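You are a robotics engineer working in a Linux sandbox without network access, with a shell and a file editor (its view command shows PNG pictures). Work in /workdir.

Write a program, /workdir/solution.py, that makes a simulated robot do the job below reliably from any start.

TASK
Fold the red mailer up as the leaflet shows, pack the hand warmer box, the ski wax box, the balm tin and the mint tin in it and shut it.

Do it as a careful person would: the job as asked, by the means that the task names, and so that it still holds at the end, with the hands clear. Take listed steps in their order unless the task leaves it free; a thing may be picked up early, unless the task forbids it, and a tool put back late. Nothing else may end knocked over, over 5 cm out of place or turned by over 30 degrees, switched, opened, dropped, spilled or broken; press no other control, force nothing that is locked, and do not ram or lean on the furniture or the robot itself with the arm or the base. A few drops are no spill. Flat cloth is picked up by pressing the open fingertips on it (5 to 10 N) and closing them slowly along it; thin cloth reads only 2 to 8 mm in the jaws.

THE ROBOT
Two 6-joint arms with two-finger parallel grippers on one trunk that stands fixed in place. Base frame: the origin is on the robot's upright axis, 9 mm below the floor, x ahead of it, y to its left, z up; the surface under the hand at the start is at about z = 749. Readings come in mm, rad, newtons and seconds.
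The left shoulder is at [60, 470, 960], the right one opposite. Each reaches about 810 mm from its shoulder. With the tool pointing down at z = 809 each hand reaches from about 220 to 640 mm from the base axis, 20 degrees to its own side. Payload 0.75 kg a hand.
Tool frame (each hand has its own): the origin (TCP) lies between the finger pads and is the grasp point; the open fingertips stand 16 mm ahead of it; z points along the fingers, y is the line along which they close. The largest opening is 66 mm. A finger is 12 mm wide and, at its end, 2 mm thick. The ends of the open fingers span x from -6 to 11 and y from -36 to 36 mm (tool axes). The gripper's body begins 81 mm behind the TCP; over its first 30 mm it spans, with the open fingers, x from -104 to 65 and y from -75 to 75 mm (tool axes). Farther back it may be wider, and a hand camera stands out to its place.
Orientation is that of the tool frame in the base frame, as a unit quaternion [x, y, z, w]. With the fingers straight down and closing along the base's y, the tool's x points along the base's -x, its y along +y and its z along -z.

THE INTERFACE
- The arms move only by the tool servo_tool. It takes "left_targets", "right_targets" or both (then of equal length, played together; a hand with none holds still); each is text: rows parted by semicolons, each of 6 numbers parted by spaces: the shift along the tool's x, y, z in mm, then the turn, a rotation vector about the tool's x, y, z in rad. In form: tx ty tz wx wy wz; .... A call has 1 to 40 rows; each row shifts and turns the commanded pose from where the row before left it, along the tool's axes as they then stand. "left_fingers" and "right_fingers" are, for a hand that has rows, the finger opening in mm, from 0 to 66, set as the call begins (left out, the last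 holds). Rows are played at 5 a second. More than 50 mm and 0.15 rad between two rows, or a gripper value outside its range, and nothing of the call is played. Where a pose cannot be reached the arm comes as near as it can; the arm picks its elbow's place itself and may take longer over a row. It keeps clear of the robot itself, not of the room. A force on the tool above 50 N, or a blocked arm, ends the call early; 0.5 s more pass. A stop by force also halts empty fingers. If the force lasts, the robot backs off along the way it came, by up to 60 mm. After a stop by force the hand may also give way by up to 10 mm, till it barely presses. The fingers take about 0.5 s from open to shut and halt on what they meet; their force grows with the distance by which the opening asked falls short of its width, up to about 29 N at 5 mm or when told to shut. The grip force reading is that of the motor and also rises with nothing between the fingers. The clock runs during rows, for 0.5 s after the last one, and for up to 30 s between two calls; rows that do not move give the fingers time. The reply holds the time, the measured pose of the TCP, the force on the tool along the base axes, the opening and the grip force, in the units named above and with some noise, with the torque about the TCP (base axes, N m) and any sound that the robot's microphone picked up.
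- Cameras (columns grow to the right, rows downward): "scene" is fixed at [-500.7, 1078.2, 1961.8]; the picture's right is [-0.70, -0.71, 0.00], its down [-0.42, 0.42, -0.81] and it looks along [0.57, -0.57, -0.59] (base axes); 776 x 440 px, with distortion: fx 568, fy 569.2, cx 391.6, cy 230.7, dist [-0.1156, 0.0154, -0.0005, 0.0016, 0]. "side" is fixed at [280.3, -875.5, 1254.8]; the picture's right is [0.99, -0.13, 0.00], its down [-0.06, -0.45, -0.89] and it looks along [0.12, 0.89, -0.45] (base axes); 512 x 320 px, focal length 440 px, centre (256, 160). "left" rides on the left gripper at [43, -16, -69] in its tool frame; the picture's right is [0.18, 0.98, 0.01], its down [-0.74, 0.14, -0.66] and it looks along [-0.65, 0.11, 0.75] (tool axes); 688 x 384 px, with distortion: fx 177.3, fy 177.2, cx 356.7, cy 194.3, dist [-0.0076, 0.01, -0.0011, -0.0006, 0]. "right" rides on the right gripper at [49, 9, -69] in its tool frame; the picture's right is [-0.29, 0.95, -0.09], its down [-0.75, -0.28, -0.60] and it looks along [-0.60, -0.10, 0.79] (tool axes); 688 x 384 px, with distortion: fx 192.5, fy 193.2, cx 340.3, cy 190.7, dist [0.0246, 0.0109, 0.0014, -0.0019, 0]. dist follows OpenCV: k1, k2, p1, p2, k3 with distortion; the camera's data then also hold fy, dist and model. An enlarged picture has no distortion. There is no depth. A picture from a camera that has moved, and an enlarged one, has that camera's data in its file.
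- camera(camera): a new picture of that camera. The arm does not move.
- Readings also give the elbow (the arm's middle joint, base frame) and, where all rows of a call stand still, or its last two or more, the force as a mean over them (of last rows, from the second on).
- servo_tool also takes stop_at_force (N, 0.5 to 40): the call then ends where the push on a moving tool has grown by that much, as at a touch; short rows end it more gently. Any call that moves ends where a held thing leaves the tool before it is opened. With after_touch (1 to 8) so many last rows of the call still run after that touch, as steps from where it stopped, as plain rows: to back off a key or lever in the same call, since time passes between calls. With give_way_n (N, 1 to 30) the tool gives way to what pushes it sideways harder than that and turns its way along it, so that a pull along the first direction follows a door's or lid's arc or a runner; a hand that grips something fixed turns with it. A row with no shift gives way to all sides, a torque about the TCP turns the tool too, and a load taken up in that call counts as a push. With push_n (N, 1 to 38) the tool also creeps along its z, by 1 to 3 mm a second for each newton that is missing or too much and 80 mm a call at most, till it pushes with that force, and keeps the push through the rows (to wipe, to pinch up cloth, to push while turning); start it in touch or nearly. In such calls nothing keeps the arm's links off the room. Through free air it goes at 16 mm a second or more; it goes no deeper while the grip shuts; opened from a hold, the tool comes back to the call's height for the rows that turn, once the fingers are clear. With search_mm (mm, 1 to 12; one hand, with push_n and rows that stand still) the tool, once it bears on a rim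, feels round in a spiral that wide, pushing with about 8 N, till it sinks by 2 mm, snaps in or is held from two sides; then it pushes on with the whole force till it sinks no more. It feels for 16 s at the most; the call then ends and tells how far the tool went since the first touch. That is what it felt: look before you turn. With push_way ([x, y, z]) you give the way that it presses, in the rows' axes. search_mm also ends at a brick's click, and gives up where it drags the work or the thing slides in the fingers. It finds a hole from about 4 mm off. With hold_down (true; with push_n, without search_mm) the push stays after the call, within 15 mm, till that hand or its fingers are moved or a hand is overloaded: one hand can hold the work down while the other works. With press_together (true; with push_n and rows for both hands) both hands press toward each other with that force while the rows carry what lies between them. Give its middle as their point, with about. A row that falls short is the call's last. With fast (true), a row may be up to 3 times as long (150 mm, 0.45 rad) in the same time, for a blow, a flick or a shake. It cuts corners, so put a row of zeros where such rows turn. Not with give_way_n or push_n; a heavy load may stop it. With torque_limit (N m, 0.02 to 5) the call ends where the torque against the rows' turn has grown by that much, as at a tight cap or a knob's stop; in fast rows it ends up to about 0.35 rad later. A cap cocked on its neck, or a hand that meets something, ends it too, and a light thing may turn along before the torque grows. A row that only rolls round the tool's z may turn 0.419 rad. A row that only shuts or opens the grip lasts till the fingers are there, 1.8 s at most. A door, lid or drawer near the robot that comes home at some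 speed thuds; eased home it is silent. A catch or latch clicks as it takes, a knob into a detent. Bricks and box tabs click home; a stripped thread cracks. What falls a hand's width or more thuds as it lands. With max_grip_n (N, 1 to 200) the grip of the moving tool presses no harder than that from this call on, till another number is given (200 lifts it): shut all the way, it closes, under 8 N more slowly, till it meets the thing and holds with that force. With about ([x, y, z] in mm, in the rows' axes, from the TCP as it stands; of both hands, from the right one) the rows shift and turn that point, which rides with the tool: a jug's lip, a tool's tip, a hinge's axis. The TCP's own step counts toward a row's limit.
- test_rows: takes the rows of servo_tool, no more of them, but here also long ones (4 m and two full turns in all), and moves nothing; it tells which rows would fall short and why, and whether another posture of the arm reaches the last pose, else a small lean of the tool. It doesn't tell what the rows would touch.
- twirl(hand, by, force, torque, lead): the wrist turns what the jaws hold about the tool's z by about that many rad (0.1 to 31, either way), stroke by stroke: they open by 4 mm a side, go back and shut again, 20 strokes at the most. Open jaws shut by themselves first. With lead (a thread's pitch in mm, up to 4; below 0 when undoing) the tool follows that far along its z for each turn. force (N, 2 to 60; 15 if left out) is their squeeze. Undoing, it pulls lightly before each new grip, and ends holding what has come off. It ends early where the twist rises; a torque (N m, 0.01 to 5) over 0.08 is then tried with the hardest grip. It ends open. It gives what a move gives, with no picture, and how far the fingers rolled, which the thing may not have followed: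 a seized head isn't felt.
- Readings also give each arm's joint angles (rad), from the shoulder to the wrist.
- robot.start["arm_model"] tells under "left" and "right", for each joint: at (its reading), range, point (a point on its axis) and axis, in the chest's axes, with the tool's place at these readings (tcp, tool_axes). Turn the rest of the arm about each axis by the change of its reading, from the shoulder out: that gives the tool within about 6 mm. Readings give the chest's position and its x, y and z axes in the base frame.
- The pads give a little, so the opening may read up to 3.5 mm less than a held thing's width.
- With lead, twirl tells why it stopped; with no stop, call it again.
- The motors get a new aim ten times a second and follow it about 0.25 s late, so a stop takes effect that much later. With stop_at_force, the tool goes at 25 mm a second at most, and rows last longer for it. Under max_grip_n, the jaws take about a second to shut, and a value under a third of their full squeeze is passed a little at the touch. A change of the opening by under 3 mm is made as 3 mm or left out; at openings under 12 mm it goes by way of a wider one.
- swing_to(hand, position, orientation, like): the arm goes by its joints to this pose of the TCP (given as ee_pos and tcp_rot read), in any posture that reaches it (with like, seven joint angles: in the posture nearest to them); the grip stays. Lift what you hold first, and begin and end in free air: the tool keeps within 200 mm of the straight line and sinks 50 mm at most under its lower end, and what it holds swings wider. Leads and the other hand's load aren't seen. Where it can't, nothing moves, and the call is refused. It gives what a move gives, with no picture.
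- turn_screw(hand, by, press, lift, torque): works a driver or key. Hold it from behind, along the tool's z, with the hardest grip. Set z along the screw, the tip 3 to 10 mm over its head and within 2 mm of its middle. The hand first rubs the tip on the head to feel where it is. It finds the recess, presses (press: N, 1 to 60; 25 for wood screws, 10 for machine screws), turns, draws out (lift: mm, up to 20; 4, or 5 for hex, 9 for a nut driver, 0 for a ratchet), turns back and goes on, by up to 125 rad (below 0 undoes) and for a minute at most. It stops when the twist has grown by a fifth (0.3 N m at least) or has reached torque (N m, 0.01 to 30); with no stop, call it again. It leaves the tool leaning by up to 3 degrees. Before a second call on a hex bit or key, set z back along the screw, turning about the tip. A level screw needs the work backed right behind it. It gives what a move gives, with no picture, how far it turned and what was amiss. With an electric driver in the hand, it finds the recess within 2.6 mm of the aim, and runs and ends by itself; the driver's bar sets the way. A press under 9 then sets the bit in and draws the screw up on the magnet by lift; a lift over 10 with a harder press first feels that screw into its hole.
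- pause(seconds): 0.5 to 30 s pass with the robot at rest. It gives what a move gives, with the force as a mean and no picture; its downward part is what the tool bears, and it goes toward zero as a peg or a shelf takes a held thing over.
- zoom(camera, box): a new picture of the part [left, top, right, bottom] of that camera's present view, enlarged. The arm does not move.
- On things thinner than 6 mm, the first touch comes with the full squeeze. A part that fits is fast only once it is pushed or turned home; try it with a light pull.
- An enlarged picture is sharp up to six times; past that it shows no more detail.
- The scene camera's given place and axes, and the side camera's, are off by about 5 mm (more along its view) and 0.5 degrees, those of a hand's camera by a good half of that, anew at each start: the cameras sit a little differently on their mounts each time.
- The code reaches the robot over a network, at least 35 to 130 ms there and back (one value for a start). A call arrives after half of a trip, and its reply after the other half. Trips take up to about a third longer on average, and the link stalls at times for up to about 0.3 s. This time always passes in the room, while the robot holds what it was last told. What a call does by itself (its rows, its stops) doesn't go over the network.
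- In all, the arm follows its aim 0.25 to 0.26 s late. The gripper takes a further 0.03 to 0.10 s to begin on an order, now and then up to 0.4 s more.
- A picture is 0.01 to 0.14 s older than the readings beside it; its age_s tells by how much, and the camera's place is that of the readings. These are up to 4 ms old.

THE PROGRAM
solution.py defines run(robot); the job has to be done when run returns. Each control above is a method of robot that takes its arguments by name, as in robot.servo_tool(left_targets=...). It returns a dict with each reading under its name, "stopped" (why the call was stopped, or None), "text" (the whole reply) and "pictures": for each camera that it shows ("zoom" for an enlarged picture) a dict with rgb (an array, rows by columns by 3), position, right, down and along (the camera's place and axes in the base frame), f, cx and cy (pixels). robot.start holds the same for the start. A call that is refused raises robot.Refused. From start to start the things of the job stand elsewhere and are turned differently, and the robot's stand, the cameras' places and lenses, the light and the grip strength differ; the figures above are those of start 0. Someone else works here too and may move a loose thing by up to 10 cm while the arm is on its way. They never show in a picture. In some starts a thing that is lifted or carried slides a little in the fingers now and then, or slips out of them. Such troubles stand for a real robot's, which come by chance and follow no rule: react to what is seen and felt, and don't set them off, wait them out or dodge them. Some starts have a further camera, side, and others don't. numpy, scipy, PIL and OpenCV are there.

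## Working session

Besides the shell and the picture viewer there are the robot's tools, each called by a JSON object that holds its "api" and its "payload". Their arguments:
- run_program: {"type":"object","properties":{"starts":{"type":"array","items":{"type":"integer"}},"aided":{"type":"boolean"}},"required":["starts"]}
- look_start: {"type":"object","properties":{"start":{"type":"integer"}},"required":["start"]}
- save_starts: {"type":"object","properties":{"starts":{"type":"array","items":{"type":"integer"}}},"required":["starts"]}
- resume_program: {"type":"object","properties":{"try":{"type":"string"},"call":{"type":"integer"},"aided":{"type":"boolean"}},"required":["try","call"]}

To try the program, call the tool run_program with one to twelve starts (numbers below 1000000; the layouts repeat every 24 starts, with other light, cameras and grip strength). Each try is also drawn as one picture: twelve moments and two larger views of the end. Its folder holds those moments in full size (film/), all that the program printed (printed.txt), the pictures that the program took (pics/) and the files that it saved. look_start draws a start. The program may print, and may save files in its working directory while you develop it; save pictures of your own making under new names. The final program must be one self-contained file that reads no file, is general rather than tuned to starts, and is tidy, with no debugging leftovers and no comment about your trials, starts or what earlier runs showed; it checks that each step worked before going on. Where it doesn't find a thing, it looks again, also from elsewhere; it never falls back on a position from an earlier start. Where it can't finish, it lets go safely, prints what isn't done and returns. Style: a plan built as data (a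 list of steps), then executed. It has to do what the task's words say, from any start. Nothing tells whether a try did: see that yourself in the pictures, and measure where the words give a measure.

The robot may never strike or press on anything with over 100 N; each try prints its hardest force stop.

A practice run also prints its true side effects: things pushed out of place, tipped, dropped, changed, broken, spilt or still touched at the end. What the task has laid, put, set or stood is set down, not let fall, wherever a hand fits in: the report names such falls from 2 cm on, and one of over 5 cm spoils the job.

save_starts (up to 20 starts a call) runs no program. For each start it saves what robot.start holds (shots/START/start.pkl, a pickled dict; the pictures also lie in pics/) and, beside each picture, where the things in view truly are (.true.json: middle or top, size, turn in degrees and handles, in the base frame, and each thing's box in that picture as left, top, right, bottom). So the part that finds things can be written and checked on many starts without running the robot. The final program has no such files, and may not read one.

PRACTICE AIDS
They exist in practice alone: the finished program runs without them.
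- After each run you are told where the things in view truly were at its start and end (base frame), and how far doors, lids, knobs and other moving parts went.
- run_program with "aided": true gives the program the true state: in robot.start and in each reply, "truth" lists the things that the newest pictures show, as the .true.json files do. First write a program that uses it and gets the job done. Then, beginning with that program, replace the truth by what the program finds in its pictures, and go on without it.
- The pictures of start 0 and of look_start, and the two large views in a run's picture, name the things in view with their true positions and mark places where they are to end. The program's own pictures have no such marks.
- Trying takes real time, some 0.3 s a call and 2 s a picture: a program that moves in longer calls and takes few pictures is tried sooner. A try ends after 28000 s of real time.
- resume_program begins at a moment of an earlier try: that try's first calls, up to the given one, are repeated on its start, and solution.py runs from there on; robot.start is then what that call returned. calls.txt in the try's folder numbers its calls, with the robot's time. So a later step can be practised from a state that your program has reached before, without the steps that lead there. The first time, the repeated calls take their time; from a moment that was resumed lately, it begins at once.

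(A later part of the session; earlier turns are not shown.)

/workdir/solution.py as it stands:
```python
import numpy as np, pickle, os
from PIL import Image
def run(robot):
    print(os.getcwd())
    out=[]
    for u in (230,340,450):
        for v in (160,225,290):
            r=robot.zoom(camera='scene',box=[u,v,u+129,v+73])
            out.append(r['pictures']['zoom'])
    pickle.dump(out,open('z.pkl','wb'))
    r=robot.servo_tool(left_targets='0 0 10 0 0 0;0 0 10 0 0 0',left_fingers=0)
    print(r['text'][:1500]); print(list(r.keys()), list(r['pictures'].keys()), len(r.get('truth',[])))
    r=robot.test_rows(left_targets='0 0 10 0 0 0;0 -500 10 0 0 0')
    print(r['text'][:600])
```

```bash
cd /workdir; python3 -c "import mujoco;print(mujoco.__version__)"; cat > /tmp/r.py <<'E'
import pickle,numpy as np,cv2
Z=pickle.load(open('runs/005_start5/z.pkl','rb'))
c=np.array([324,19,747.]);a=np.radians(-79.1)
ex=np.array([np.cos(a),np.sin(a),0]);ey=np.array([-np.sin(a),np.cos(a),0])
S=3.5
xs=np.arange(-240,240,1/S);ys=np.arange(285,-135,-1/S)
P=c+xs[None,:,None]*ex+ys[:,None,None]*ey
out=np.zeros(P.shape,np.uint8)
for z in Z:
    d=P-z['position'];w=d@z['along']
    u=(d@z['right']/w*z['f']+z['cx']).astype(np.float32);v=(d@z['down']/w*z['f']+z['cy']).astype(np.float32)
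    h,W=z['rgb'].shape[:2]
    m=(u>0)&(u<W-1)&(v>0)&(v<h-1)
    out[m]=cv2.remap(z['rgb'],u,v,cv2.INTER_LINEAR)[m]
cv2.imwrite('/tmp/flat.png',out[...,::-1])
import json,glob
acc={}
for s in range(24):
    d={}
    for f in glob.glob(f'shots/{s}/pics/*.true.json'):
        for t in json.load(open(f))['things']: d.setdefault(t['name'],t)
    m=d['red mailer'];a=np.radians(m['yaw']);R=np.array([[np.cos(a),np.sin(a),0],[-np.sin(a),np.cos(a),0],[0,0,1]])
    o=np.array(m['centre']);o[2]=m['foot_top_z'][0]
    acc.setdefault(('thick',''),[]).append([m['foot_top_z'][1]-m['foot_top_z'][0]])
    for n,t in d.items():
        if 'pivot' in t:
            for k in ('centre','pivot','handles'):
                if k in t: acc.setdefault((n,k),[]).append(R@(np.ravel(t[k])-o))
for k in sorted(acc): print(k,len(acc[k]),np.round(np.mean(acc[k],0),1))
E
python3 /tmp/r.py
```

```text
3.10.0
('red mailer back wall', 'centre') 13 [ 0.1 80.8  1.2]
('red mailer back wall', 'pivot') 13 [-0.  51.5  1.2]
('red mailer front wall', 'centre') 15 [  0.1 -80.2   1.5]
('red mailer front wall', 'pivot') 15 [ -0.  -51.4   1.5]
('red mailer left back ear', 'centre') 20 [-112.5   78.8    1.4]
('red mailer left back ear', 'handles') 20 [-129.5   75.     1.4]
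('red mailer left back ear', 'pivot') 20 [-89.9  81.    1.4]
('red mailer left front ear', 'centre') 13 [-112.3  -79.2    1.4]
('red mailer left front ear', 'handles') 13 [-129.3  -75.4    1.4]
('red mailer left front ear', 'pivot') 13 [-89.7 -81.4   1.4]
('red mailer left inner wall', 'centre') 19 [-186.4   -0.2    1.5]
('red mailer left inner wall', 'handles') 19 [-2.072e+02 -2.000e-01  1.500e+00]
('red mailer left inner wall', 'pivot') 19 [-1.581e+02 -1.000e-01  1.500e+00]
('red mailer left lid wing', 'centre') 12 [-103.3  159.6    1.3]
('red mailer left lid wing', 'handles') 12 [-123.3  170.     1.3]
('red mailer left lid wing', 'pivot') 12 [-82.2 157.7   1.3]
('red mailer left outer wall', 'centre') 20 [-122.7   -0.2    1.4]
('red mailer left outer wall', 'pivot') 20 [-93.3  -0.1   1.4]
('red mailer left wall top', 'centre') 20 [-1.55e+02 -1.00e-01  1.40e+00]
('red mailer left wall top', 'pivot') 20 [-151.3   -0.2    1.4]
('red mailer lid', 'centre') 12 [-1.000e-01  1.596e+02  1.200e+00]
('red mailer lid', 'pivot') 12 [1.000e-01 1.094e+02 1.200e+00]
('red mailer right back ear', 'centre') 18 [112.4  79.2   1.3]
('red mailer right back ear', 'handles') 18 [129.3  75.4   1.3]
('red mailer right back ear', 'pivot') 18 [89.9 81.3  1.3]
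('red mailer right front ear', 'centre') 13 [112.6 -79.1   1.5]
('red mailer right front ear', 'handles') 13 [129.6 -75.1   1.5]
('red mailer right front ear', 'pivot') 13 [ 90.  -81.2   1.5]
('red mailer right inner wall', 'centre') 16 [1.864e+02 1.000e-01 1.300e+00]
('red mailer right inner wall', 'handles') 16 [2.072e+02 1.000e-01 1.300e+00]
('red mailer right inner wall', 'pivot') 16 [1.58e+02 1.00e-01 1.30e+00]
('red mailer right lid wing', 'centre') 11 [102.9 160.    1.2]
('red mailer right lid wing', 'handles') 11 [122.8 170.5   1.2]
('red mailer right lid wing', 'pivot') 11 [ 81.8 158.    1.2]
('red mailer right outer wall', 'centre') 15 [ 1.224e+02 -1.000e-01  1.400e+00]
('red mailer right outer wall', 'pivot') 15 [93.3 -0.2  1.4]
('red mailer right wall top', 'centre') 17 [ 1.548e+02 -1.000e-01  1.400e+00]
('red mailer right wall top', 'pivot') 17 [151.3   0.    1.4]
('red mailer tuck flap', 'centre') 6 [  0.4 234.8   1.2]
('red mailer tuck flap', 'handles') 6 [  0.7 252.4   1.2]
('red mailer tuck flap', 'pivot') 6 [  0.6 209.1   1.2]
('thick', '') 24 [3.]
```

View /tmp/flat.png

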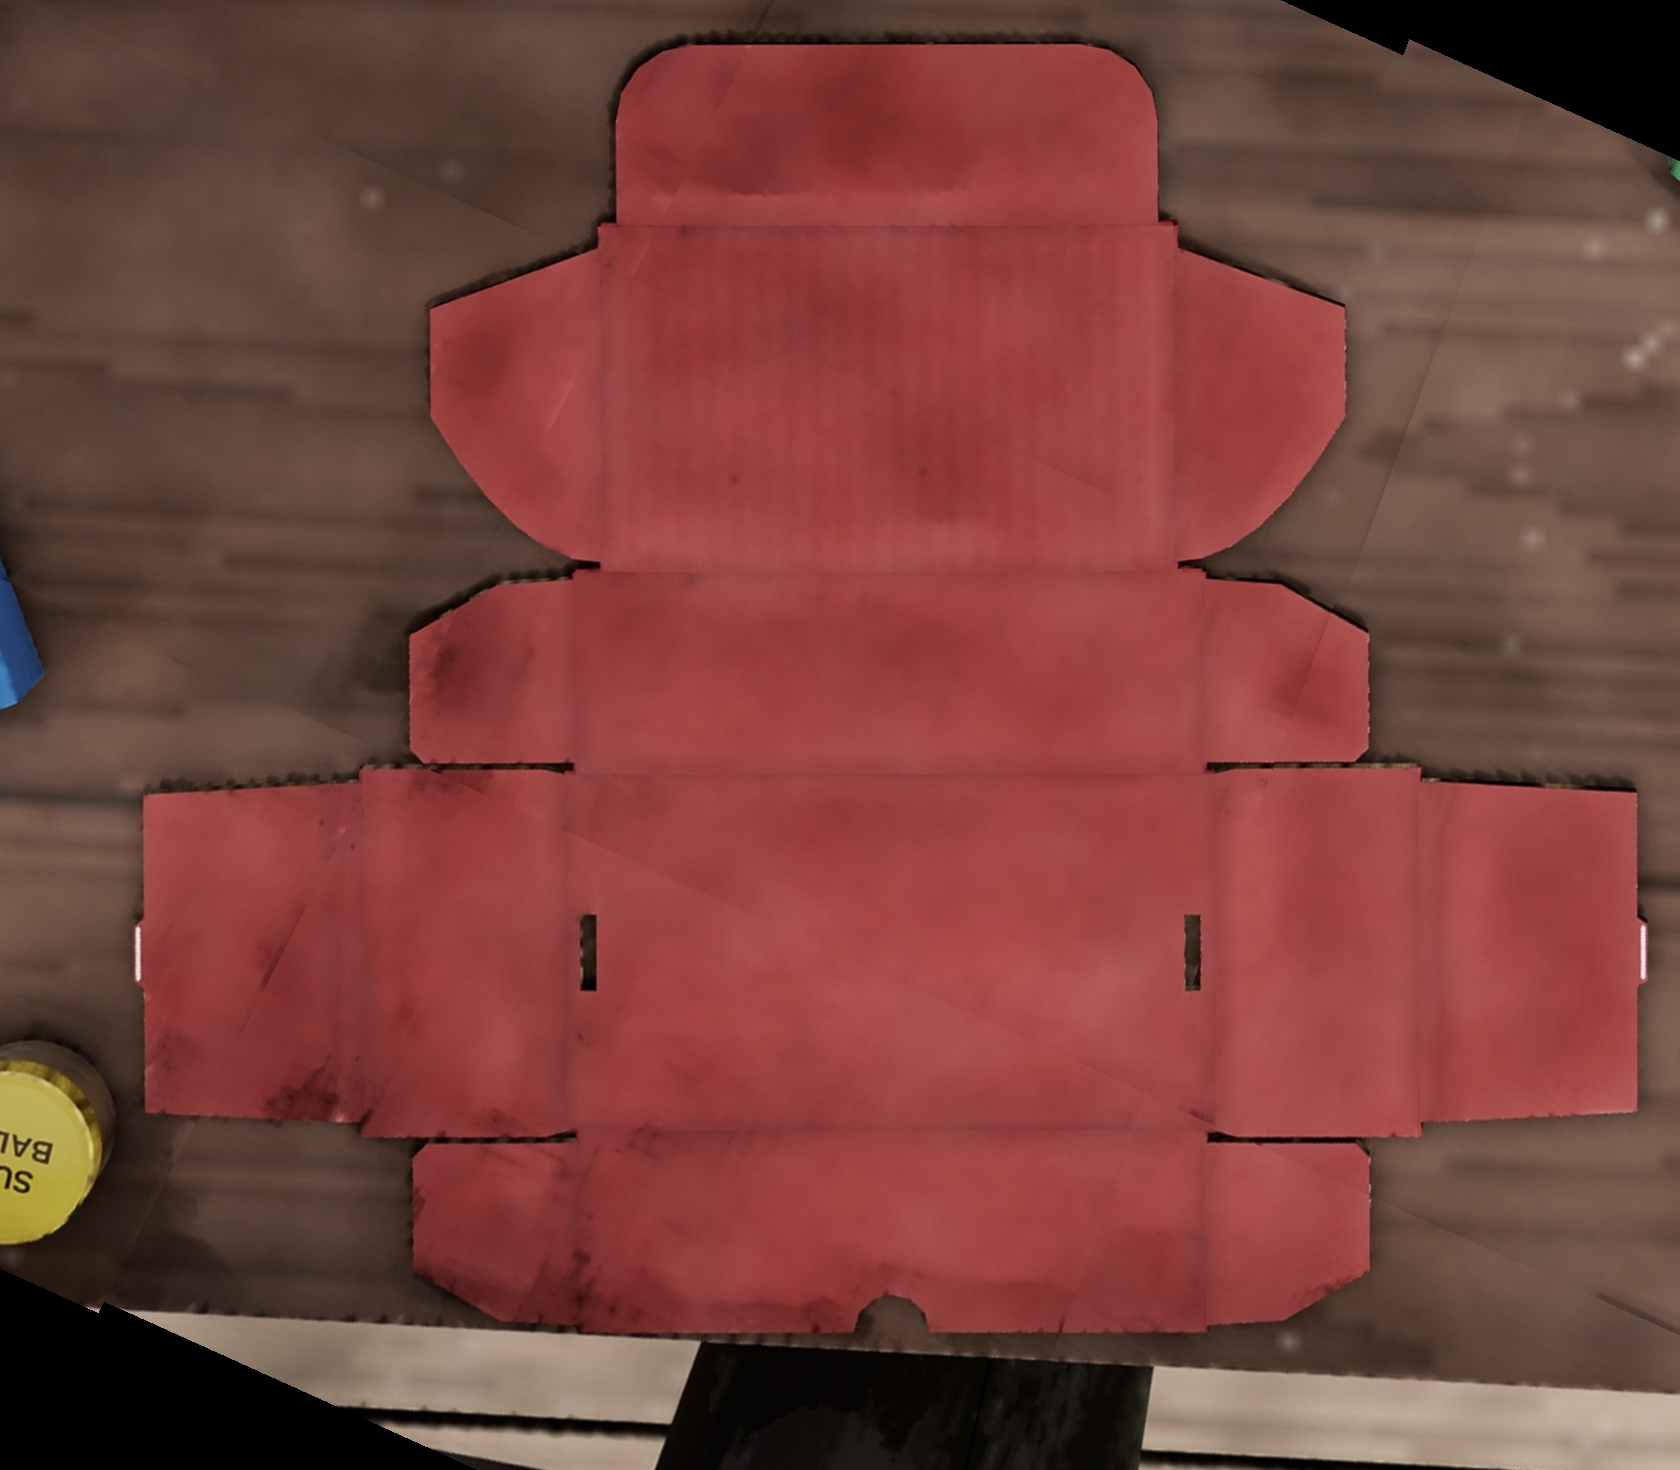

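```bash
mkdir -p /workdir/src /workdir/exp; cd /workdir
cat > src/10_kin.py <<'E'
import math

import cv2
import numpy as np
from scipy.spatial.transform import Rotation

HANDS = ("left", "right")
SIDE = {"left": 1.0, "right": -1.0}
OTHER = {"left": "right", "right": "left"}
EX, EY, EZ = np.eye(3)


# ---------------------------------------------------------------- poses

def vec(*a):
    return np.array(a, float)


def unit(v):
    v = np.asarray(v, float)
    return v / np.linalg.norm(v)


def rot(w):
    """Rotation matrix of a rotation vector."""
    return cv2.Rodrigues(np.asarray(w, float))[0]


def rotvec(R):
    return Rotation.from_matrix(R).as_rotvec()


def turn(axis, degrees):
    return rot(unit(axis) * math.radians(degrees))


def pose(R=None, p=(0, 0, 0)):
    T = np.eye(4)
    if R is not None:
        T[:3, :3] = R
    T[:3, 3] = p
    return T


def inv(T):
    return pose(T[:3, :3].T, -T[:3, :3].T @ T[:3, 3])


def apply(T, p):
    return np.asarray(p, float) @ T[:3, :3].T + T[:3, 3]


def blend(A, B, s):
    return pose(A[:3, :3] @ rot(s * rotvec(A[:3, :3].T @ B[:3, :3])), A[:3, 3] + s * (B[:3, 3] - A[:3, 3]))


def wrap(a):
    return (a + math.pi) % (2 * math.pi) - math.pi


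# ---------------------------------------------------------------- arm kinematics
# Joint angles here are those of the right arm; the left arm reads three of them with the other sign.

UPPER_ARM, FOREARM, WRIST_TO_TCP = (59.55, 300.0), 300.0, 199.8
JOINT_LOW = vec(-3.05, -1.81, 0.035, -3.05, -1.83, -3.05)
JOINT_HIGH = vec(3.05, 1.22, 3.10, 3.05, 2.19, 3.05)


def shoulder(hand):
    return vec(60, 470 * SIDE[hand], 960)


def read_joints(hand, reply):
    q = np.array(reply[hand + "_joint angles"], float)[[0, 1, 3, 4, 5, 6]]
    s = -SIDE[hand]
    return q * vec(s, 1, 1, s, 1, s)


def links(hand, q):
    """The frames of the six joints and, last, of the tool."""
    offsets = ((0, 0, 0), (0, 0, 0), (UPPER_ARM[0], 0, UPPER_ARM[1]), (0, 0, 200), (0, 0, FOREARM - 200), (0, 0, 0))
    T, out = pose(p=shoulder(hand)), []
    for axis, angle, offset in zip((EZ, EY, EY, EZ, EY, EZ), q, offsets):
        T = T @ pose(rot(axis * angle), offset)
        out.append(T)
    return out + [T @ pose(p=(0, 0, WRIST_TO_TCP))]


def forward(hand, q):
    return links(hand, q)[-1]


def joints_for(hand, T):
    """Joint angles (elbow up, wrist bent down) for a tool pose, and the reach to spare in mm."""
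    w = T[:3, 3] - WRIST_TO_TCP * T[:3, 2] - shoulder(hand)
    a, b, d = math.hypot(*UPPER_ARM), FOREARM, np.linalg.norm(w)
    spare, d = a + b - d, min(max(d, 30.0), a + b - 1e-3)
    slope = math.atan2(math.hypot(w[0], w[1]), w[2])
    upper = slope - math.acos((a * a + d * d - b * b) / (2 * a * d))
    fore = slope + math.acos((b * b + d * d - a * a) / (2 * b * d))
    q0, q1 = math.atan2(w[1], w[0]), upper - math.atan2(*UPPER_ARM)
    M = (rot(EZ * q0) @ rot(EY * fore)).T @ T[:3, :3]
    q = vec(q0, q1, fore - q1, math.atan2(M[1, 2], M[0, 2]), math.acos(np.clip(M[2, 2], -1, 1)),
            math.atan2(M[2, 1], -M[2, 0]))
    return q, spare
E
cat > mk.sh <<'E'
#!/bin/bash
cd /workdir; for f in src/*.py "$@"; do cat $f; printf '\n\n'; done > solution.py; python3 -m py_compile solution.py
E
chmod +x mk.sh
cat > exp/e1.py <<'E'
import pickle
from PIL import Image
def rd(r,h): return pose(Rotation.from_quat(r[h+'_tcp_rot']).as_matrix(), r[h+'_ee_pos'])
def run(robot):
    log=open('log.txt','w')
    cmd={h:rd(robot.start,h) for h in HANDS}
    def go(h,T,**kw):
        D=inv(cmd[h])@T
        n=max(1,int(np.ceil(max(np.linalg.norm(D[:3,3])/kw.pop('step',30),np.linalg.norm(rotvec(D[:3,:3]))/0.14))))
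        rows=[];P=cmd[h]
        for i in range(n):
            Q=blend(cmd[h],T,(i+1)/n);D=inv(P)@Q;P=Q
            rows.append(' '.join('%.5f'%x for x in [*D[:3,3],*rotvec(D[:3,:3])]))
        rows+=['0 0 0 0 0 0']*2
        r=robot.servo_tool(**{h+'_targets':';'.join(rows)},**kw);cmd[h]=T
        M=rd(r,h);q=read_joints(h,r)
        print(h[0],r['time_s'],np.round(T[:3,3]),'err',np.round(M[:3,3]-T[:3,3],1),'dq',np.round(np.degrees(q-joints_for(h,T)[0]),2),'F',r[h+'_force'],r['stopped'],file=log)
        return r
    down=np.diag([-1.,1,-1])
    cam=robot.start['pictures']['side']
    go('left',pose(down,(330,330,1000)))
    out=[]
    P=vec(330,-230,1050)
    az=math.degrees(math.atan2(P[1]-cam['position'][1],P[0]-cam['position'][0]))
    for yaw,w in ((az-90,66),(az,66),(az,0),(az-90,0)):
        r=go('right',pose(turn(EZ,yaw)@down,P),right_fingers=w)
        for dz,s in ((15,50),(75,100)):
            d=P+vec(0,0,dz)-cam['position'];u=d@cam['right']/(d@cam['along'])*cam['f']+cam['cx'];v=d@cam['down']/(d@cam['along'])*cam['f']+cam['cy']
            z=robot.zoom(camera='side',box=[int(u-s*1.6),max(0,int(v-s)),int(u+s*1.6),max(0,int(v-s))+2*s])
            out.append((rd(z,'right'),z['pictures']['zoom']))
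    pickle.dump(out,open('z.pkl','wb'))
    ims=[o[1]['rgb'] for o in out]
    Image.fromarray(np.vstack([np.hstack(ims[0::2]),np.hstack(ims[1::2])])).save('g.png')
    for p in ((330,-230,900),(330,-60,850),(330,-50,850),(330,-48,850),(330,-46,850),(330,-50,850),(340,-50,850),(330,-50,850),(330,-50,860),(330,-50,850),(330,-50,850),(330,-20,790),(330,-20,775),(330,-20,770),(330,-20,765),(330,-20,760),(330,-20,755),(330,-20,750),(330,-20,745),(330,-20,735),(330,-20,735),(330,-20,725),(330,-20,800)):
        go('right',pose(down,p))
    log.close()
E
./mk.sh exp/e1.py; python3 - <<'E'
import pickle,sys
sys.path.insert(0,'/workdir')
from solution import *
st=pickle.load(open('/workdir/shots/0/start.pkl','rb'))
for h in HANDS:
    q=read_joints(h,st);print(np.round(forward(h,q)-rd(st,h),3)[:3].ravel(),q-joints_for(h,rd(st,h))[0])
E
```

```text
[ 0.     0.001 -0.001  0.416  0.001 -0.     0.     0.293  0.001  0.
  0.    -0.04 ] [ 0.00129327  0.00082713 -0.00119277 -0.00056962  0.00104494  0.00206085]
[ 0.    -0.001 -0.     0.035 -0.001  0.     0.001 -0.145  0.     0.001
 -0.    -0.134] [-0.00068653 -0.00023264  0.0007532   0.00068504 -0.00057083 -0.00172519]
```

{"api": "run_program", "payload": {"starts": [5], "aided": true}}

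```text
start 5: the program crashed; ended at 4 s after 3 calls; force stops 0; side effects: none; picture: runs/006_start5/film.png
truly, at the start (base frame, mm): red mailer middle [324.0, 19.0, 746.0], turned -79.0 degrees; hand warmer box middle [589.0, -208.0, 752.0], turned -122.0 degrees; red mailer inside top [328.0, 20.0, 747.0], turned -79.0 degrees; ski wax box middle [378.0, 308.0, 753.0], turned -149.0 degrees; balm tin middle [228.0, 253.0, 753.0], turned 87.0 degrees; mint tin middle [310.0, -273.0, 752.0], turned 116.0 degrees; red mailer right wall top middle [353.0, -133.0, 746.0], turned to -0.0 degrees (shut 90.0, open 0.0); red mailer right outer wall middle [347.0, -101.0, 746.0], turned to -0.0 degrees (shut 90.0, open 0.0); red mailer right inner wall middle [359.0, -164.0, 746.0], turned to -0.0 degrees (shut 90.0, open 0.0); red mailer right front ear middle [267.0, -106.0, 746.0], turned to -0.0 degrees (shut 90.0, open 0.0); red mailer right back ear middle [423.0, -76.0, 746.0], turned to 0.0 degrees (shut 90.0, open 0.0); red mailer front wall middle [245.0, 4.0, 746.0], turned to 0.0 degrees (shut 90.0, open 0.0); red mailer left wall top middle [295.0, 171.0, 746.0], turned to -0.0 degrees (shut 90.0, open 0.0); red mailer left outer wall middle [301.0, 140.0, 746.0], turned to -0.0 degrees (shut 90.0, open 0.0); red mailer left inner wall middle [289.0, 202.0, 746.0], turned to -0.0 degrees (shut 90.0, open 0.0); red mailer left back ear middle [381.0, 144.0, 746.0], turned to 0.0 degrees (shut 90.0, open 0.0)
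truly, at the end (base frame, mm): red mailer middle [324.0, 19.0, 746.0], turned -79.0 degrees; hand warmer box middle [589.0, -208.0, 752.0], turned -122.0 degrees; red mailer inside top [328.0, 20.0, 747.0], turned -79.0 degrees; ski wax box middle [378.0, 308.0, 753.0], turned -149.0 degrees; balm tin middle [228.0, 253.0, 753.0], turned 87.0 degrees; mint tin middle [310.0, -273.0, 752.0], turned 116.0 degrees; red mailer left inner wall middle [289.0, 202.0, 746.0], turned to -0.0 degrees (shut 90.0, open 0.0); red mailer left wall top middle [295.0, 171.0, 746.0], turned to -0.0 degrees (shut 90.0, open 0.0); red mailer right inner wall middle [359.0, -164.0, 746.0], turned to -0.0 degrees (shut 90.0, open 0.0); red mailer right wall top middle [353.0, -133.0, 746.0], turned to -0.0 degrees (shut 90.0, open 0.0); red mailer left outer wall middle [301.0, 140.0, 746.0], turned to -0.0 degrees (shut 90.0, open 0.0); red mailer left back ear middle [381.0, 144.0, 746.0], turned to 0.0 degrees (shut 90.0, open 0.0); red mailer right outer wall middle [347.0, -101.0, 746.0], turned to -0.0 degrees (shut 90.0, open 0.0); red mailer right front ear middle [267.0, -106.0, 746.0], turned to -0.0 degrees (shut 90.0, open 0.0); red mailer left lid wing middle [462.0, 150.0, 746.0], turned to 0.0 degrees (shut 90.0, open 0.0); red mailer left front ear middle [225.0, 115.0, 746.0], turned to -0.0 degrees (shut 90.0, open 0.0)
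truly, parts that move: red mailer right wall top turns from 90 (shut) to 0 (open) degrees: -0 at the start, -0 to -0 on the way, -0 at the end; red mailer right outer wall turns from 90 (shut) to 0 (open) degrees: -0 at the start, -0 to -0 on the way, -0 at the end; red mailer right inner wall turns from 90 (shut) to 0 (open) degrees: -0 at the start, -0 to -0 on the way, -0 at the end; red mailer right front ear turns from 90 (shut) to 0 (open) degrees: -0 at the start, -0 to -0 on the way, -0 at the end; red mailer right back ear turns from 90 (shut) to 0 (open) degrees: 0 at the start, 0 to 0 on the way, 0 at the end; red mailer front wall turns from 90 (shut) to 0 (open) degrees: 0 at the start, 0 to 0 on the way, 0 at the end; red mailer left wall top turns from 90 (shut) to 0 (open) degrees: -0 at the start, -0 to -0 on the way, -0 at the end; red mailer left outer wall turns from 90 (shut) to 0 (open) degrees: -0 at the start, -0 to -0 on the way, -0 at the end
Traceback (most recent call last):
  File "solution.py", line 137, in run
    out.append((rd(z,'right'),z['pictures']['zoom']))
                ~~^^^^^^^^^^^
  File "solution.py", line 110, in rd
    def rd(r,h): return pose(Rotation.from_quat(r[h+'_tcp_rot']).as_matrix(), r[h+'_ee_pos'])
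                                                ~^^^^^^^^^^^^^^
KeyError: 'right_tcp_rot'
```

```bash
cd /workdir; sed -i "s/out.append((rd(z,'right')/out.append((rd(r,'right')/" exp/e1.py; ./mk.sh exp/e1.py
```

```text
(no output)
```

{"api": "run_program", "payload": {"starts": [5], "aided": true}}

```text
start 5: the program ran to its end; ended at 42 s after 36 calls; force stops 0; side effects: none; picture: runs/007_start5/film.png
truly, at the start (base frame, mm): red mailer middle [324.0, 19.0, 746.0], turned -79.0 degrees; hand warmer box middle [589.0, -208.0, 752.0], turned -122.0 degrees; red mailer inside top [328.0, 20.0, 747.0], turned -79.0 degrees; ski wax box middle [378.0, 308.0, 753.0], turned -149.0 degrees; balm tin middle [228.0, 253.0, 753.0], turned 87.0 degrees; mint tin middle [310.0, -273.0, 752.0], turned 116.0 degrees; red mailer right wall top middle [353.0, -133.0, 746.0], turned to -0.0 degrees (shut 90.0, open 0.0); red mailer right outer wall middle [347.0, -101.0, 746.0], turned to -0.0 degrees (shut 90.0, open 0.0); red mailer right inner wall middle [359.0, -164.0, 746.0], turned to -0.0 degrees (shut 90.0, open 0.0); red mailer right front ear middle [267.0, -106.0, 746.0], turned to -0.0 degrees (shut 90.0, open 0.0); red mailer right back ear middle [423.0, -76.0, 746.0], turned to 0.0 degrees (shut 90.0, open 0.0); red mailer front wall middle [245.0, 4.0, 746.0], turned to 0.0 degrees (shut 90.0, open 0.0); red mailer left wall top middle [295.0, 171.0, 746.0], turned to -0.0 degrees (shut 90.0, open 0.0); red mailer left outer wall middle [301.0, 140.0, 746.0], turned to -0.0 degrees (shut 90.0, open 0.0); red mailer left inner wall middle [289.0, 202.0, 746.0], turned to -0.0 degrees (shut 90.0, open 0.0); red mailer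 left back ear middle [381.0, 144.0, 746.0], turned to 0.0 degrees (shut 90.0, open 0.0)
truly, at the end (base frame, mm): red mailer middle [326.0, 23.0, 746.0], turned -79.0 degrees; hand warmer box middle [589.0, -208.0, 752.0], turned -122.0 degrees; red mailer inside top [330.0, 24.0, 747.0], turned -79.0 degrees; ski wax box middle [378.0, 308.0, 753.0], turned -149.0 degrees; balm tin middle [228.0, 253.0, 753.0], turned 87.0 degrees; mint tin middle [310.0, -273.0, 752.0], turned 116.0 degrees; red mailer right outer wall middle [348.0, -97.0, 746.0], turned to 0.0 degrees (shut 90.0, open 0.0); red mailer front wall middle [247.0, 9.0, 746.0], turned to 0.0 degrees (shut 90.0, open 0.0); red mailer back wall middle [405.0, 38.0, 746.0], turned to 0.0 degrees (shut 90.0, open 0.0); red mailer right front ear middle [269.0, -102.0, 746.0], turned to 0.0 degrees (shut 90.0, open 0.0); red mailer right back ear middle [424.0, -73.0, 746.0], turned to 0.0 degrees (shut 90.0, open 0.0); red mailer right wall top middle [354.0, -129.0, 746.0], turned to -0.0 degrees (shut 90.0, open 0.0); red mailer right inner wall middle [360.0, -160.0, 746.0], turned to -0.0 degrees (shut 90.0, open 0.0); red mailer left outer wall middle [304.0, 144.0, 746.0], turned to 0.0 degrees (shut 90.0, open 0.0); red mailer left front ear middle [228.0, 119.0, 746.0], turned to 0.0 degrees (shut 90.0, open 0.0); red mailer lid middle [483.0, 52.0, 746.0], turned to -0.0 degrees (shut 90.0, open 0.0)
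truly, parts that move: red mailer right wall top turns from 90 (shut) to 0 (open) degrees: -0 at the start, -0 to -0 on the way, -0 at the end; red mailer right outer wall turns from 90 (shut) to 0 (open) degrees: -0 at the start, -0 to -0 on the way, 0 at the end; red mailer right inner wall turns from 90 (shut) to 0 (open) degrees: -0 at the start, -0 to -0 on the way, -0 at the end; red mailer right front ear turns from 90 (shut) to 0 (open) degrees: -0 at the start, -0 to -0 on the way, 0 at the end; red mailer right back ear turns from 90 (shut) to 0 (open) degrees: 0 at the start, 0 to 0 on the way, 0 at the end; red mailer front wall turns from 90 (shut) to 0 (open) degrees: 0 at the start, 0 to 0 on the way, 0 at the end; red mailer left wall top turns from 90 (shut) to 0 (open) degrees: -0 at the start, -0 to -0 on the way, -0 at the end; red mailer left outer wall turns from 90 (shut) to 0 (open) degrees: -0 at the start, -0 to -0 on the way, 0 at the end
```

```bash
cd /workdir; d=$(ls -d runs/* | tail -1); ln -sfn $d last; cat last/log.txt
```

```text
l 2.2 [ 330.  330. 1000.] err [-0.2 -1.6 -3.9] dq [-0.09  0.77 -0.03 -0.29 -0.03 -0.21] F [6.3, -4.6, 2.5] None
r 3.9 [ 330. -230. 1050.] err [ 2.1  2.1 -6.3] dq [-0.04  0.96  0.09  0.17 -0.52 -0.34] F [3.7, 3.2, -0.1] None
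r 7.4 [ 330. -230. 1050.] err [ 1.7  0.7 -6.4] dq [-0.04  0.96  0.09  0.   -0.12  0.45] F [3.0, 2.5, 0.1] None
r 9.1 [ 330. -230. 1050.] err [ 1.1  1.  -6.4] dq [-0.04  0.96  0.09  0.17 -0.   -0.07] F [2.0, 2.0, -2.4] None
r 12.5 [ 330. -230. 1050.] err [ 0.6  0.7 -6. ] dq [-0.15  0.85  0.09  0.29 -0.   -0.46] F [2.3, 3.3, 0.2] None
r 15.2 [ 330. -230.  900.] err [2.3 1.  6.3] dq [-0.21 -0.63 -0.54  0.17  0.39  0.19] F [0.7, -0.1, 3.5] None
r 17.4 [330. -60. 850.] err [ 1.6 -0.3  4.6] dq [-0.25 -0.44 -0.1   0.11  0.27 -0.14] F [-4.5, -7.4, 0.1] None
r 18.5 [330. -50. 850.] err [ 1.7 -0.2  4.5] dq [-0.14 -0.5  -0.1   0.11  0.23  0.03] F [-4.2, -7.9, 0.7] None
r 19.6 [330. -48. 850.] err [ 1.6 -0.2  4.6] dq [-0.21 -0.42 -0.16  0.11  0.26  0.02] F [-4.2, -7.7, 0.1] None
r 20.8 [330. -46. 850.] err [ 1.9 -0.3  4.7] dq [-0.22 -0.45 -0.15  0.11  0.28  0.01] F [-4.7, -6.4, 1.4] None
r 22.0 [330. -50. 850.] err [0.7 2.1 2.4] dq [ 0.03  0.18 -0.79  0.11  0.63  0.26] F [1.0, 3.6, 0.8] None
r 23.1 [340. -50. 850.] err [-0.9  1.   4.3] dq [ 0.07 -0.46 -0.05  0.11  0.18  0.3 ] F [-5.5, -7.4, -0.5] None
r 24.3 [330. -50. 850.] err [ 1.6 -0.3 -2. ] dq [-0.14  0.53 -0.62  0.    0.4  -0.08] F [2.8, 4.0, 0.9] None
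r 25.4 [330. -50. 860.] err [ -0.4  -3.5 -11.8] dq [-0.14  1.37  0.03  0.11  0.05 -0.08] F [-0.9, -2.1, -2.6] None
r 26.6 [330. -50. 850.] err [ 1.7 -0.3 -2.1] dq [-0.14  0.53 -0.5   0.    0.4  -0.08] F [3.1, 4.4, 0.7] None
r 27.7 [330. -50. 850.] err [ 1.7 -0.3 -2.1] dq [-0.14  0.53 -0.5   0.    0.4  -0.08] F [3.2, 4.3, 0.7] None
r 29.3 [330. -20. 790.] err [ 1.6 -2.6  5. ] dq [-0.31 -0.7   0.35  0.    0.49 -0.14] F [-4.1, -7.7, 2.2] None
r 30.4 [330. -20. 775.] err [ 2.  -0.6  5.7] dq [-0.25 -0.55 -0.12  0.    0.53 -0.02] F [-3.1, -4.8, 2.9] None
r 31.6 [330. -20. 770.] err [ 1.9 -0.8  5.2] dq [-0.25 -0.44 -0.17  0.    0.52 -0.02] F [-2.5, -5.7, 3.1] None
r 32.8 [330. -20. 765.] err [ 2.2 -0.5  5.6] dq [-0.25 -0.46 -0.19  0.    0.68 -0.02] F [-3.7, -5.1, 2.5] None
r 33.9 [330. -20. 760.] err [2.2 0.  5.6] dq [-0.25 -0.54 -0.2   0.    0.54 -0.02] F [-2.1, -4.5, 1.5] None
r 35.0 [330. -20. 755.] err [ 2.2 -0.5  5.8] dq [-0.25 -0.58 -0.19  0.    0.68 -0.02] F [-4.1, -6.2, 3.5] None
r 36.2 [330. -20. 750.] err [ 2.9  0.7 10.7] dq [-0.25 -0.97 -0.34  0.    1.1  -0.02] F [-5.4, -9.0, 9.4] None
r 37.4 [330. -20. 745.] err [ 3.4  1.2 15.5] dq [-0.25 -1.54 -0.29  0.    1.33 -0.02] F [-5.6, -10.4, 19.7] None
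r 38.5 [330. -20. 735.] err [ 5.5  4.7 25.7] dq [-0.25 -2.47 -0.55  0.    1.66 -0.02] F [-6.2, -12.6, 26.1] None
r 39.7 [330. -20. 735.] err [ 5.5  4.8 25.7] dq [-0.25 -2.47 -0.55  0.    1.66 -0.02] F [-6.3, -11.9, 24.5] None
r 40.8 [330. -20. 725.] err [ 7.6  8.3 35.5] dq [-0.25 -3.55 -0.67  0.    1.84 -0.02] F [-10.2, -17.5, 32.0] None
r 42.4 [330. -20. 800.] err [ -1.1  -4.5 -17.2] dq [-0.14  2.04 -0.32  0.    0.07  0.04] F [3.5, 4.7, -3.3] None
```

View /workdir/last/g.png

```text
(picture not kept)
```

```bash
cd /workdir
cat > exp/e2.py <<'E'
import pickle
def rd(r,h): return pose(Rotation.from_quat(r[h+'_tcp_rot']).as_matrix(), r[h+'_ee_pos'])
def run(robot):
    rng=np.random.default_rng(1)
    cmd={h:rd(robot.start,h) for h in HANDS}
    data=[];pics=[]
    def go(h,T,step=30,**kw):
        D=inv(cmd[h])@T
        qa,qb=joints_for(h,cmd[h])[0],joints_for(h,T)[0]
        n=max(1,int(np.ceil(max(np.linalg.norm(D[:3,3])/step,np.abs(qb-qa)[3:].sum()/0.12+np.abs(qb-qa)[:3].sum()/0.2))))
        rows=[];P=cmd[h];qs=[]
        for i in range(n):
            s=(i+1)/n
            Q=forward(h,qa+(qb-qa)*s);Q[:3,3]=cmd[h][:3,3]*(1-s)+T[:3,3]*s
            Q=forward(h,joints_for(h,Q)[0])
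            D=inv(P)@Q;P=Q;qs.append(joints_for(h,Q)[0])
            rows.append(' '.join('%.5f'%x for x in [*D[:3,3],*rotvec(D[:3,:3])]))
        for i in range(0,n,40):
            r=robot.servo_tool(**{h+'_targets':';'.join(rows[i:i+40])},**kw)
        cmd[h]=P
        data.append((h,qs,{k:v for k,v in r.items() if k not in('truth','pictures')}))
        return r
    m=[t for t in robot.start['truth'] if t['name']=='red mailer'][0]
    down=np.diag([-1.,1,-1])
    for h in HANDS:
        go(OTHER[h],pose(down,(330,-420*SIDE[h],1050)))
        k=0
        while k<30:
            a=rng.uniform(0,2*np.pi);tilt=rng.uniform(0,45)
            R=turn((np.cos(a),np.sin(a),0),tilt)@turn(EZ,rng.uniform(-180,180))@down
            p=np.array(m['centre'])+vec(rng.uniform(-60,130),rng.uniform(-150,150),rng.uniform(70,170))
            T=pose(R,p);q,sp=joints_for(h,T)
            if sp<15 or (q<JOINT_LOW+.15).any() or (q>JOINT_HIGH-.15).any() or q[4]<.45 or abs(q[3])>1.2: continue
            if apply(T,[(x,y,-100) for x in(-110,70) for y in (-80,80)]+[(0,0,-200)])[:,0].min()<215: continue
            k+=1
            r=go(h,T,**{h+'_fingers':66})
            for j in range(3):
                T2=pose(rot(rng.normal(size=3)*0.03)@R,p+rng.normal(size=3)*12)
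                if joints_for(h,T2)[1]<8: continue
                r=go(h,T2,step=5)
                if j!=1:
                    c=robot.camera(camera=h)['pictures'][h]
                    c['rgb']=None
                    pics.append((len(data)-1,c))
    pickle.dump((m,data,pics,{k:v for k,v in robot.start.items() if k!='pictures'}),open('cal.pkl','wb'))
    print([d[2]['stopped'] for d in data if d[2]['stopped']][:3])
E
./mk.sh exp/e2.py
```

```text
(no output)
```

{"api": "run_program", "payload": {"starts": [10,14], "aided": true}}

```text
start 10: the program ran to its end; ended at 689 s after 367 calls; force stops 0; side effects: none; picture: runs/008_start10/film.png
truly, at the start (base frame, mm): red mailer middle [364.0, -8.0, 745.0], turned -80.0 degrees; hand warmer box middle [419.0, 312.0, 752.0], turned -8.0 degrees; red mailer inside top [368.0, -7.0, 746.0], turned -80.0 degrees; ski wax box middle [263.0, -281.0, 752.0], turned -171.0 degrees; balm tin middle [536.0, -197.0, 752.0], turned 129.0 degrees; mint tin middle [465.0, 210.0, 752.0], turned 79.0 degrees; red mailer right inner wall middle [397.0, -191.0, 745.0], turned to -0.0 degrees (shut 90.0, open 0.0); red mailer right wall top middle [392.0, -160.0, 745.0], turned to -0.0 degrees (shut 90.0, open 0.0); red mailer left inner wall middle [330.0, 175.0, 745.0], turned to -0.0 degrees (shut 90.0, open 0.0); red mailer left back ear middle [421.0, 117.0, 745.0], turned to 0.0 degrees (shut 90.0, open 0.0); red mailer right outer wall middle [386.0, -128.0, 745.0], turned to -0.0 degrees (shut 90.0, open 0.0); red mailer left wall top middle [336.0, 145.0, 745.0], turned to -0.0 degrees (shut 90.0, open 0.0); red mailer left lid wing middle [502.0, 122.0, 745.0], turned to 0.0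 degrees (shut 90.0, open 0.0); red mailer right front ear middle [306.0, -133.0, 745.0], turned to -0.0 degrees (shut 90.0, open 0.0); red mailer left outer wall middle [341.0, 113.0, 745.0], turned to -0.0 degrees (shut 90.0, open 0.0); red mailer right back ear middle [462.0, -104.0, 745.0], turned to 0.0 degrees (shut 90.0, open 0.0)
truly, at the end (base frame, mm): red mailer middle [364.0, -8.0, 745.0], turned -80.0 degrees; hand warmer box middle [419.0, 312.0, 752.0], turned -8.0 degrees; red mailer inside top [368.0, -7.0, 746.0], turned -80.0 degrees; ski wax box middle [263.0, -281.0, 752.0], turned -171.0 degrees; balm tin middle [536.0, -197.0, 752.0], turned 129.0 degrees; mint tin middle [465.0, 210.0, 752.0], turned 79.0 degrees; red mailer right outer wall middle [386.0, -128.0, 745.0], turned to -0.0 degrees (shut 90.0, open 0.0); red mailer right back ear middle [462.0, -104.0, 745.0], turned to 0.0 degrees (shut 90.0, open 0.0); red mailer back wall middle [443.0, 7.0, 745.0], turned to -0.0 degrees (shut 90.0, open 0.0); red mailer right wall top middle [392.0, -160.0, 745.0], turned to -0.0 degrees (shut 90.0, open 0.0); red mailer right front ear middle [306.0, -133.0, 745.0], turned to -0.0 degrees (shut 90.0, open 0.0); red mailer front wall middle [285.0, -22.0, 745.0], turned to 0.0 degrees (shut 90.0, open 0.0); red mailer right inner wall middle [397.0, -191.0, 745.0], turned to -0.0 degrees (shut 90.0, open 0.0); red mailer right lid wing middle [539.0, -80.0, 745.0], turned to 0.0 degrees (shut 90.0, open 0.0); red mailer lid middle [520.0, 21.0, 745.0], turned to -0.0 degrees (shut 90.0, open 0.0); red mailer left back ear middle [421.0, 117.0, 745.0], turned to 0.0 degrees (shut 90.0, open 0.0)
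truly, parts that move: red mailer right inner wall turns from 90 (shut) to 0 (open) degrees: -0 at the start, -0 to -0 on the way, -0 at the end; red mailer right wall top turns from 90 (shut) to 0 (open) degrees: -0 at the start, -0 to -0 on the way, -0 at the end; red mailer left inner wall turns from 90 (shut) to 0 (open) degrees: -0 at the start, -0 to -0 on the way, -0 at the end; red mailer left back ear turns from 90 (shut) to 0 (open) degrees: 0 at the start, 0 to 0 on the way, 0 at the end; red mailer right outer wall turns from 90 (shut) to 0 (open) degrees: -0 at the start, -0 to -0 on the way, -0 at the end; red mailer left wall top turns from 90 (shut) to 0 (open) degrees: -0 at the start, -0 to -0 on the way, -0 at the end; red mailer left lid wing turns from 90 (shut) to 0 (open) degrees: 0 at the start, 0 to 0 on the way, 0 at the end; red mailer right front ear turns from 90 (shut) to 0 (open) degrees: -0 at the start, -0 to -0 on the way, -0 at the end
[]

start 14: the program ran to its end; ended at 681 s after 368 calls; force stops 0; side effects: none; picture: runs/008_start14/film.png
truly, at the start (base frame, mm): red mailer middle [357.0, 6.0, 735.0], turned -93.0 degrees; hand warmer box middle [453.0, -316.0, 741.0], turned -24.0 degrees; red mailer inside top [361.0, 6.0, 736.0], turned -93.0 degrees; ski wax box middle [340.0, -300.0, 742.0], turned 87.0 degrees; balm tin middle [326.0, 293.0, 742.0], turned -116.0 degrees; mint tin middle [445.0, 304.0, 742.0], turned -64.0 degrees; red mailer left wall top middle [364.0, 161.0, 735.0], turned to -0.0 degrees (shut 90.0, open 0.0); red mailer left outer wall middle [363.0, 128.0, 735.0], turned to -0.0 degrees (shut 90.0, open 0.0); red mailer left inner wall middle [366.0, 192.0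, 735.0], turned to -0.0 degrees (shut 90.0, open 0.0); red mailer left back ear middle [441.0, 115.0, 735.0], turned to 0.0 degrees (shut 90.0, open 0.0); red mailer left front ear middle [283.0, 122.0, 735.0], turned to -0.0 degrees (shut 90.0, open 0.0); red mailer left lid wing middle [521.0, 102.0, 735.0], turned to 0.0 degrees (shut 90.0, open 0.0); red mailer back wall middle [438.0, 2.0, 735.0], turned to -0.0 degrees (shut 90.0, open 0.0); red mailer front wall middle [277.0, 10.0, 735.0], turned to 0.0 degrees (shut 90.0, open 0.0); red mailer lid middle [516.0, -1.0, 735.0], turned to -0.0 degrees (shut 90.0, open 0.0); red mailer right front ear middle [273.0, -103.0, 735.0], turned to -0.0 degrees (shut 90.0, open 0.0)
truly, at the end (base frame, mm): red mailer middle [357.0, 6.0, 735.0], turned -93.0 degrees; hand warmer box middle [453.0, -316.0, 741.0], turned -24.0 degrees; red mailer inside top [361.0, 6.0, 736.0], turned -93.0 degrees; ski wax box middle [340.0, -300.0, 742.0], turned 87.0 degrees; balm tin middle [326.0, 293.0, 742.0], turned -116.0 degrees; mint tin middle [445.0, 304.0, 742.0], turned -64.0 degrees; red mailer right outer wall middle [351.0, -116.0, 735.0], turned to -0.0 degrees (shut 90.0, open 0.0); red mailer right back ear middle [431.0, -110.0, 735.0], turned to 0.0 degrees (shut 90.0, open 0.0); red mailer right wall top middle [350.0, -149.0, 735.0], turned to -0.0 degrees (shut 90.0, open 0.0); red mailer right inner wall middle [348.0, -180.0, 735.0], turned to -0.0 degrees (shut 90.0, open 0.0); red mailer back wall middle [438.0, 2.0, 735.0], turned to -0.0 degrees (shut 90.0, open 0.0); red mailer right front ear middle [273.0, -103.0, 735.0], turned to -0.0 degrees (shut 90.0, open 0.0); red mailer right lid wing middle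 [512.0, -104.0, 735.0], turned to 0.0 degrees (shut 90.0, open 0.0); red mailer front wall middle [277.0, 10.0, 735.0], turned to 0.0 degrees (shut 90.0, open 0.0); red mailer lid middle [516.0, -1.0, 735.0], turned to -0.0 degrees (shut 90.0, open 0.0); red mailer left back ear middle [441.0, 115.0, 735.0], turned to 0.0 degrees (shut 90.0, open 0.0)
truly, parts that move: red mailer left wall top turns from 90 (shut) to 0 (open) degrees: -0 at the start, -0 to -0 on the way, -0 at the end; red mailer left outer wall turns from 90 (shut) to 0 (open) degrees: -0 at the start, -0 to -0 on the way, -0 at the end; red mailer left inner wall turns from 90 (shut) to 0 (open) degrees: -0 at the start, -0 to -0 on the way, -0 at the end; red mailer left back ear turns from 90 (shut) to 0 (open) degrees: 0 at the start, 0 to 0 on the way, 0 at the end; red mailer left front ear turns from 90 (shut) to 0 (open) degrees: -0 at the start, -0 to -0 on the way, -0 at the end; red mailer left lid wing turns from 90 (shut) to 0 (open) degrees: 0 at the start, 0 to 0 on the way, 0 at the end; red mailer back wall turns from 90 (shut) to 0 (open) degrees: -0 at the start, -0 to -0 on the way, -0 at the end; red mailer front wall turns from 90 (shut) to 0 (open) degrees: 0 at the start, 0 to 0 on the way, 0 at the end
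[]
```

```bash
cd /workdir; ls runs/008_start10/pics | wc -l; mkdir -p tools; cat > tools/mont.py <<'E'
import sys,cv2,numpy as np
def mont(ims,cols,out,w=None):
    if w: ims=[cv2.resize(i,(w,int(i.shape[0]*w/i.shape[1])),interpolation=cv2.INTER_AREA) for i in ims]
    H=max(i.shape[0] for i in ims);W=max(i.shape[1] for i in ims)
    M=np.zeros((H*((len(ims)+cols-1)//cols),W*cols,3),np.uint8)
    for k,i in enumerate(ims): M[k//cols*H:k//cols*H+i.shape[0],k%cols*W:k%cols*W+i.shape[1]]=i
    cv2.imwrite(out,M)
if __name__=='__main__':
    cols,w=int(sys.argv[1]),int(sys.argv[2]);ims=[]
    for f in sys.argv[3:]:
        i=cv2.imread(f);i=cv2.resize(i,(w,int(i.shape[0]*w/i.shape[1])),interpolation=cv2.INTER_AREA)
        cv2.putText(i,f.split('/')[-1][:-4],(3,12),0,.45,(0,255,255),1);ims.append(i)
    mont(ims,cols,'/tmp/m.png')
E
python3 tools/mont.py 3 520 $(ls runs/008_start10/pics/*.png | sed -n '6~14p')
cat > /tmp/f.py <<'E'
import pickle,sys
sys.path.insert(0,'/workdir')
from solution import *
img=np.full((4*220,6*300,3),255,np.uint8)
row=0
for s in (10,14):
  m,data,pics,st=pickle.load(open(f'runs/008_start{s}/cal.pkl','rb'))
  for h in HANDS:
    prev=None
    for (hh,qs,r) in data:
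        if hh!=h: continue
        q=read_joints(h,r)
        if prev is not None:
            for j in range(6):
                x=np.degrees(q[j]-prev[j]);y=np.degrees(q[j]-qs[-1][j])
                x=np.arcsinh(x)/4.5
                cv2.circle(img,(int(j*300+150+x*140),int(row*220+110-y*(40 if j in(1,2) else 100))),2,(0,0,255) if len(qs)>9 else (255,0,0),-1)
        prev=q
    for j in range(6):
        cv2.line(img,(j*300+5,row*220+110),(j*300+295,row*220+110),(0,0,0));cv2.line(img,(j*300+150,row*220+10),(j*300+150,row*220+210),(0,0,0))
    row+=1
cv2.imwrite('/tmp/f.png',img)
E
python3 /tmp/f.py
```

```text
244
```

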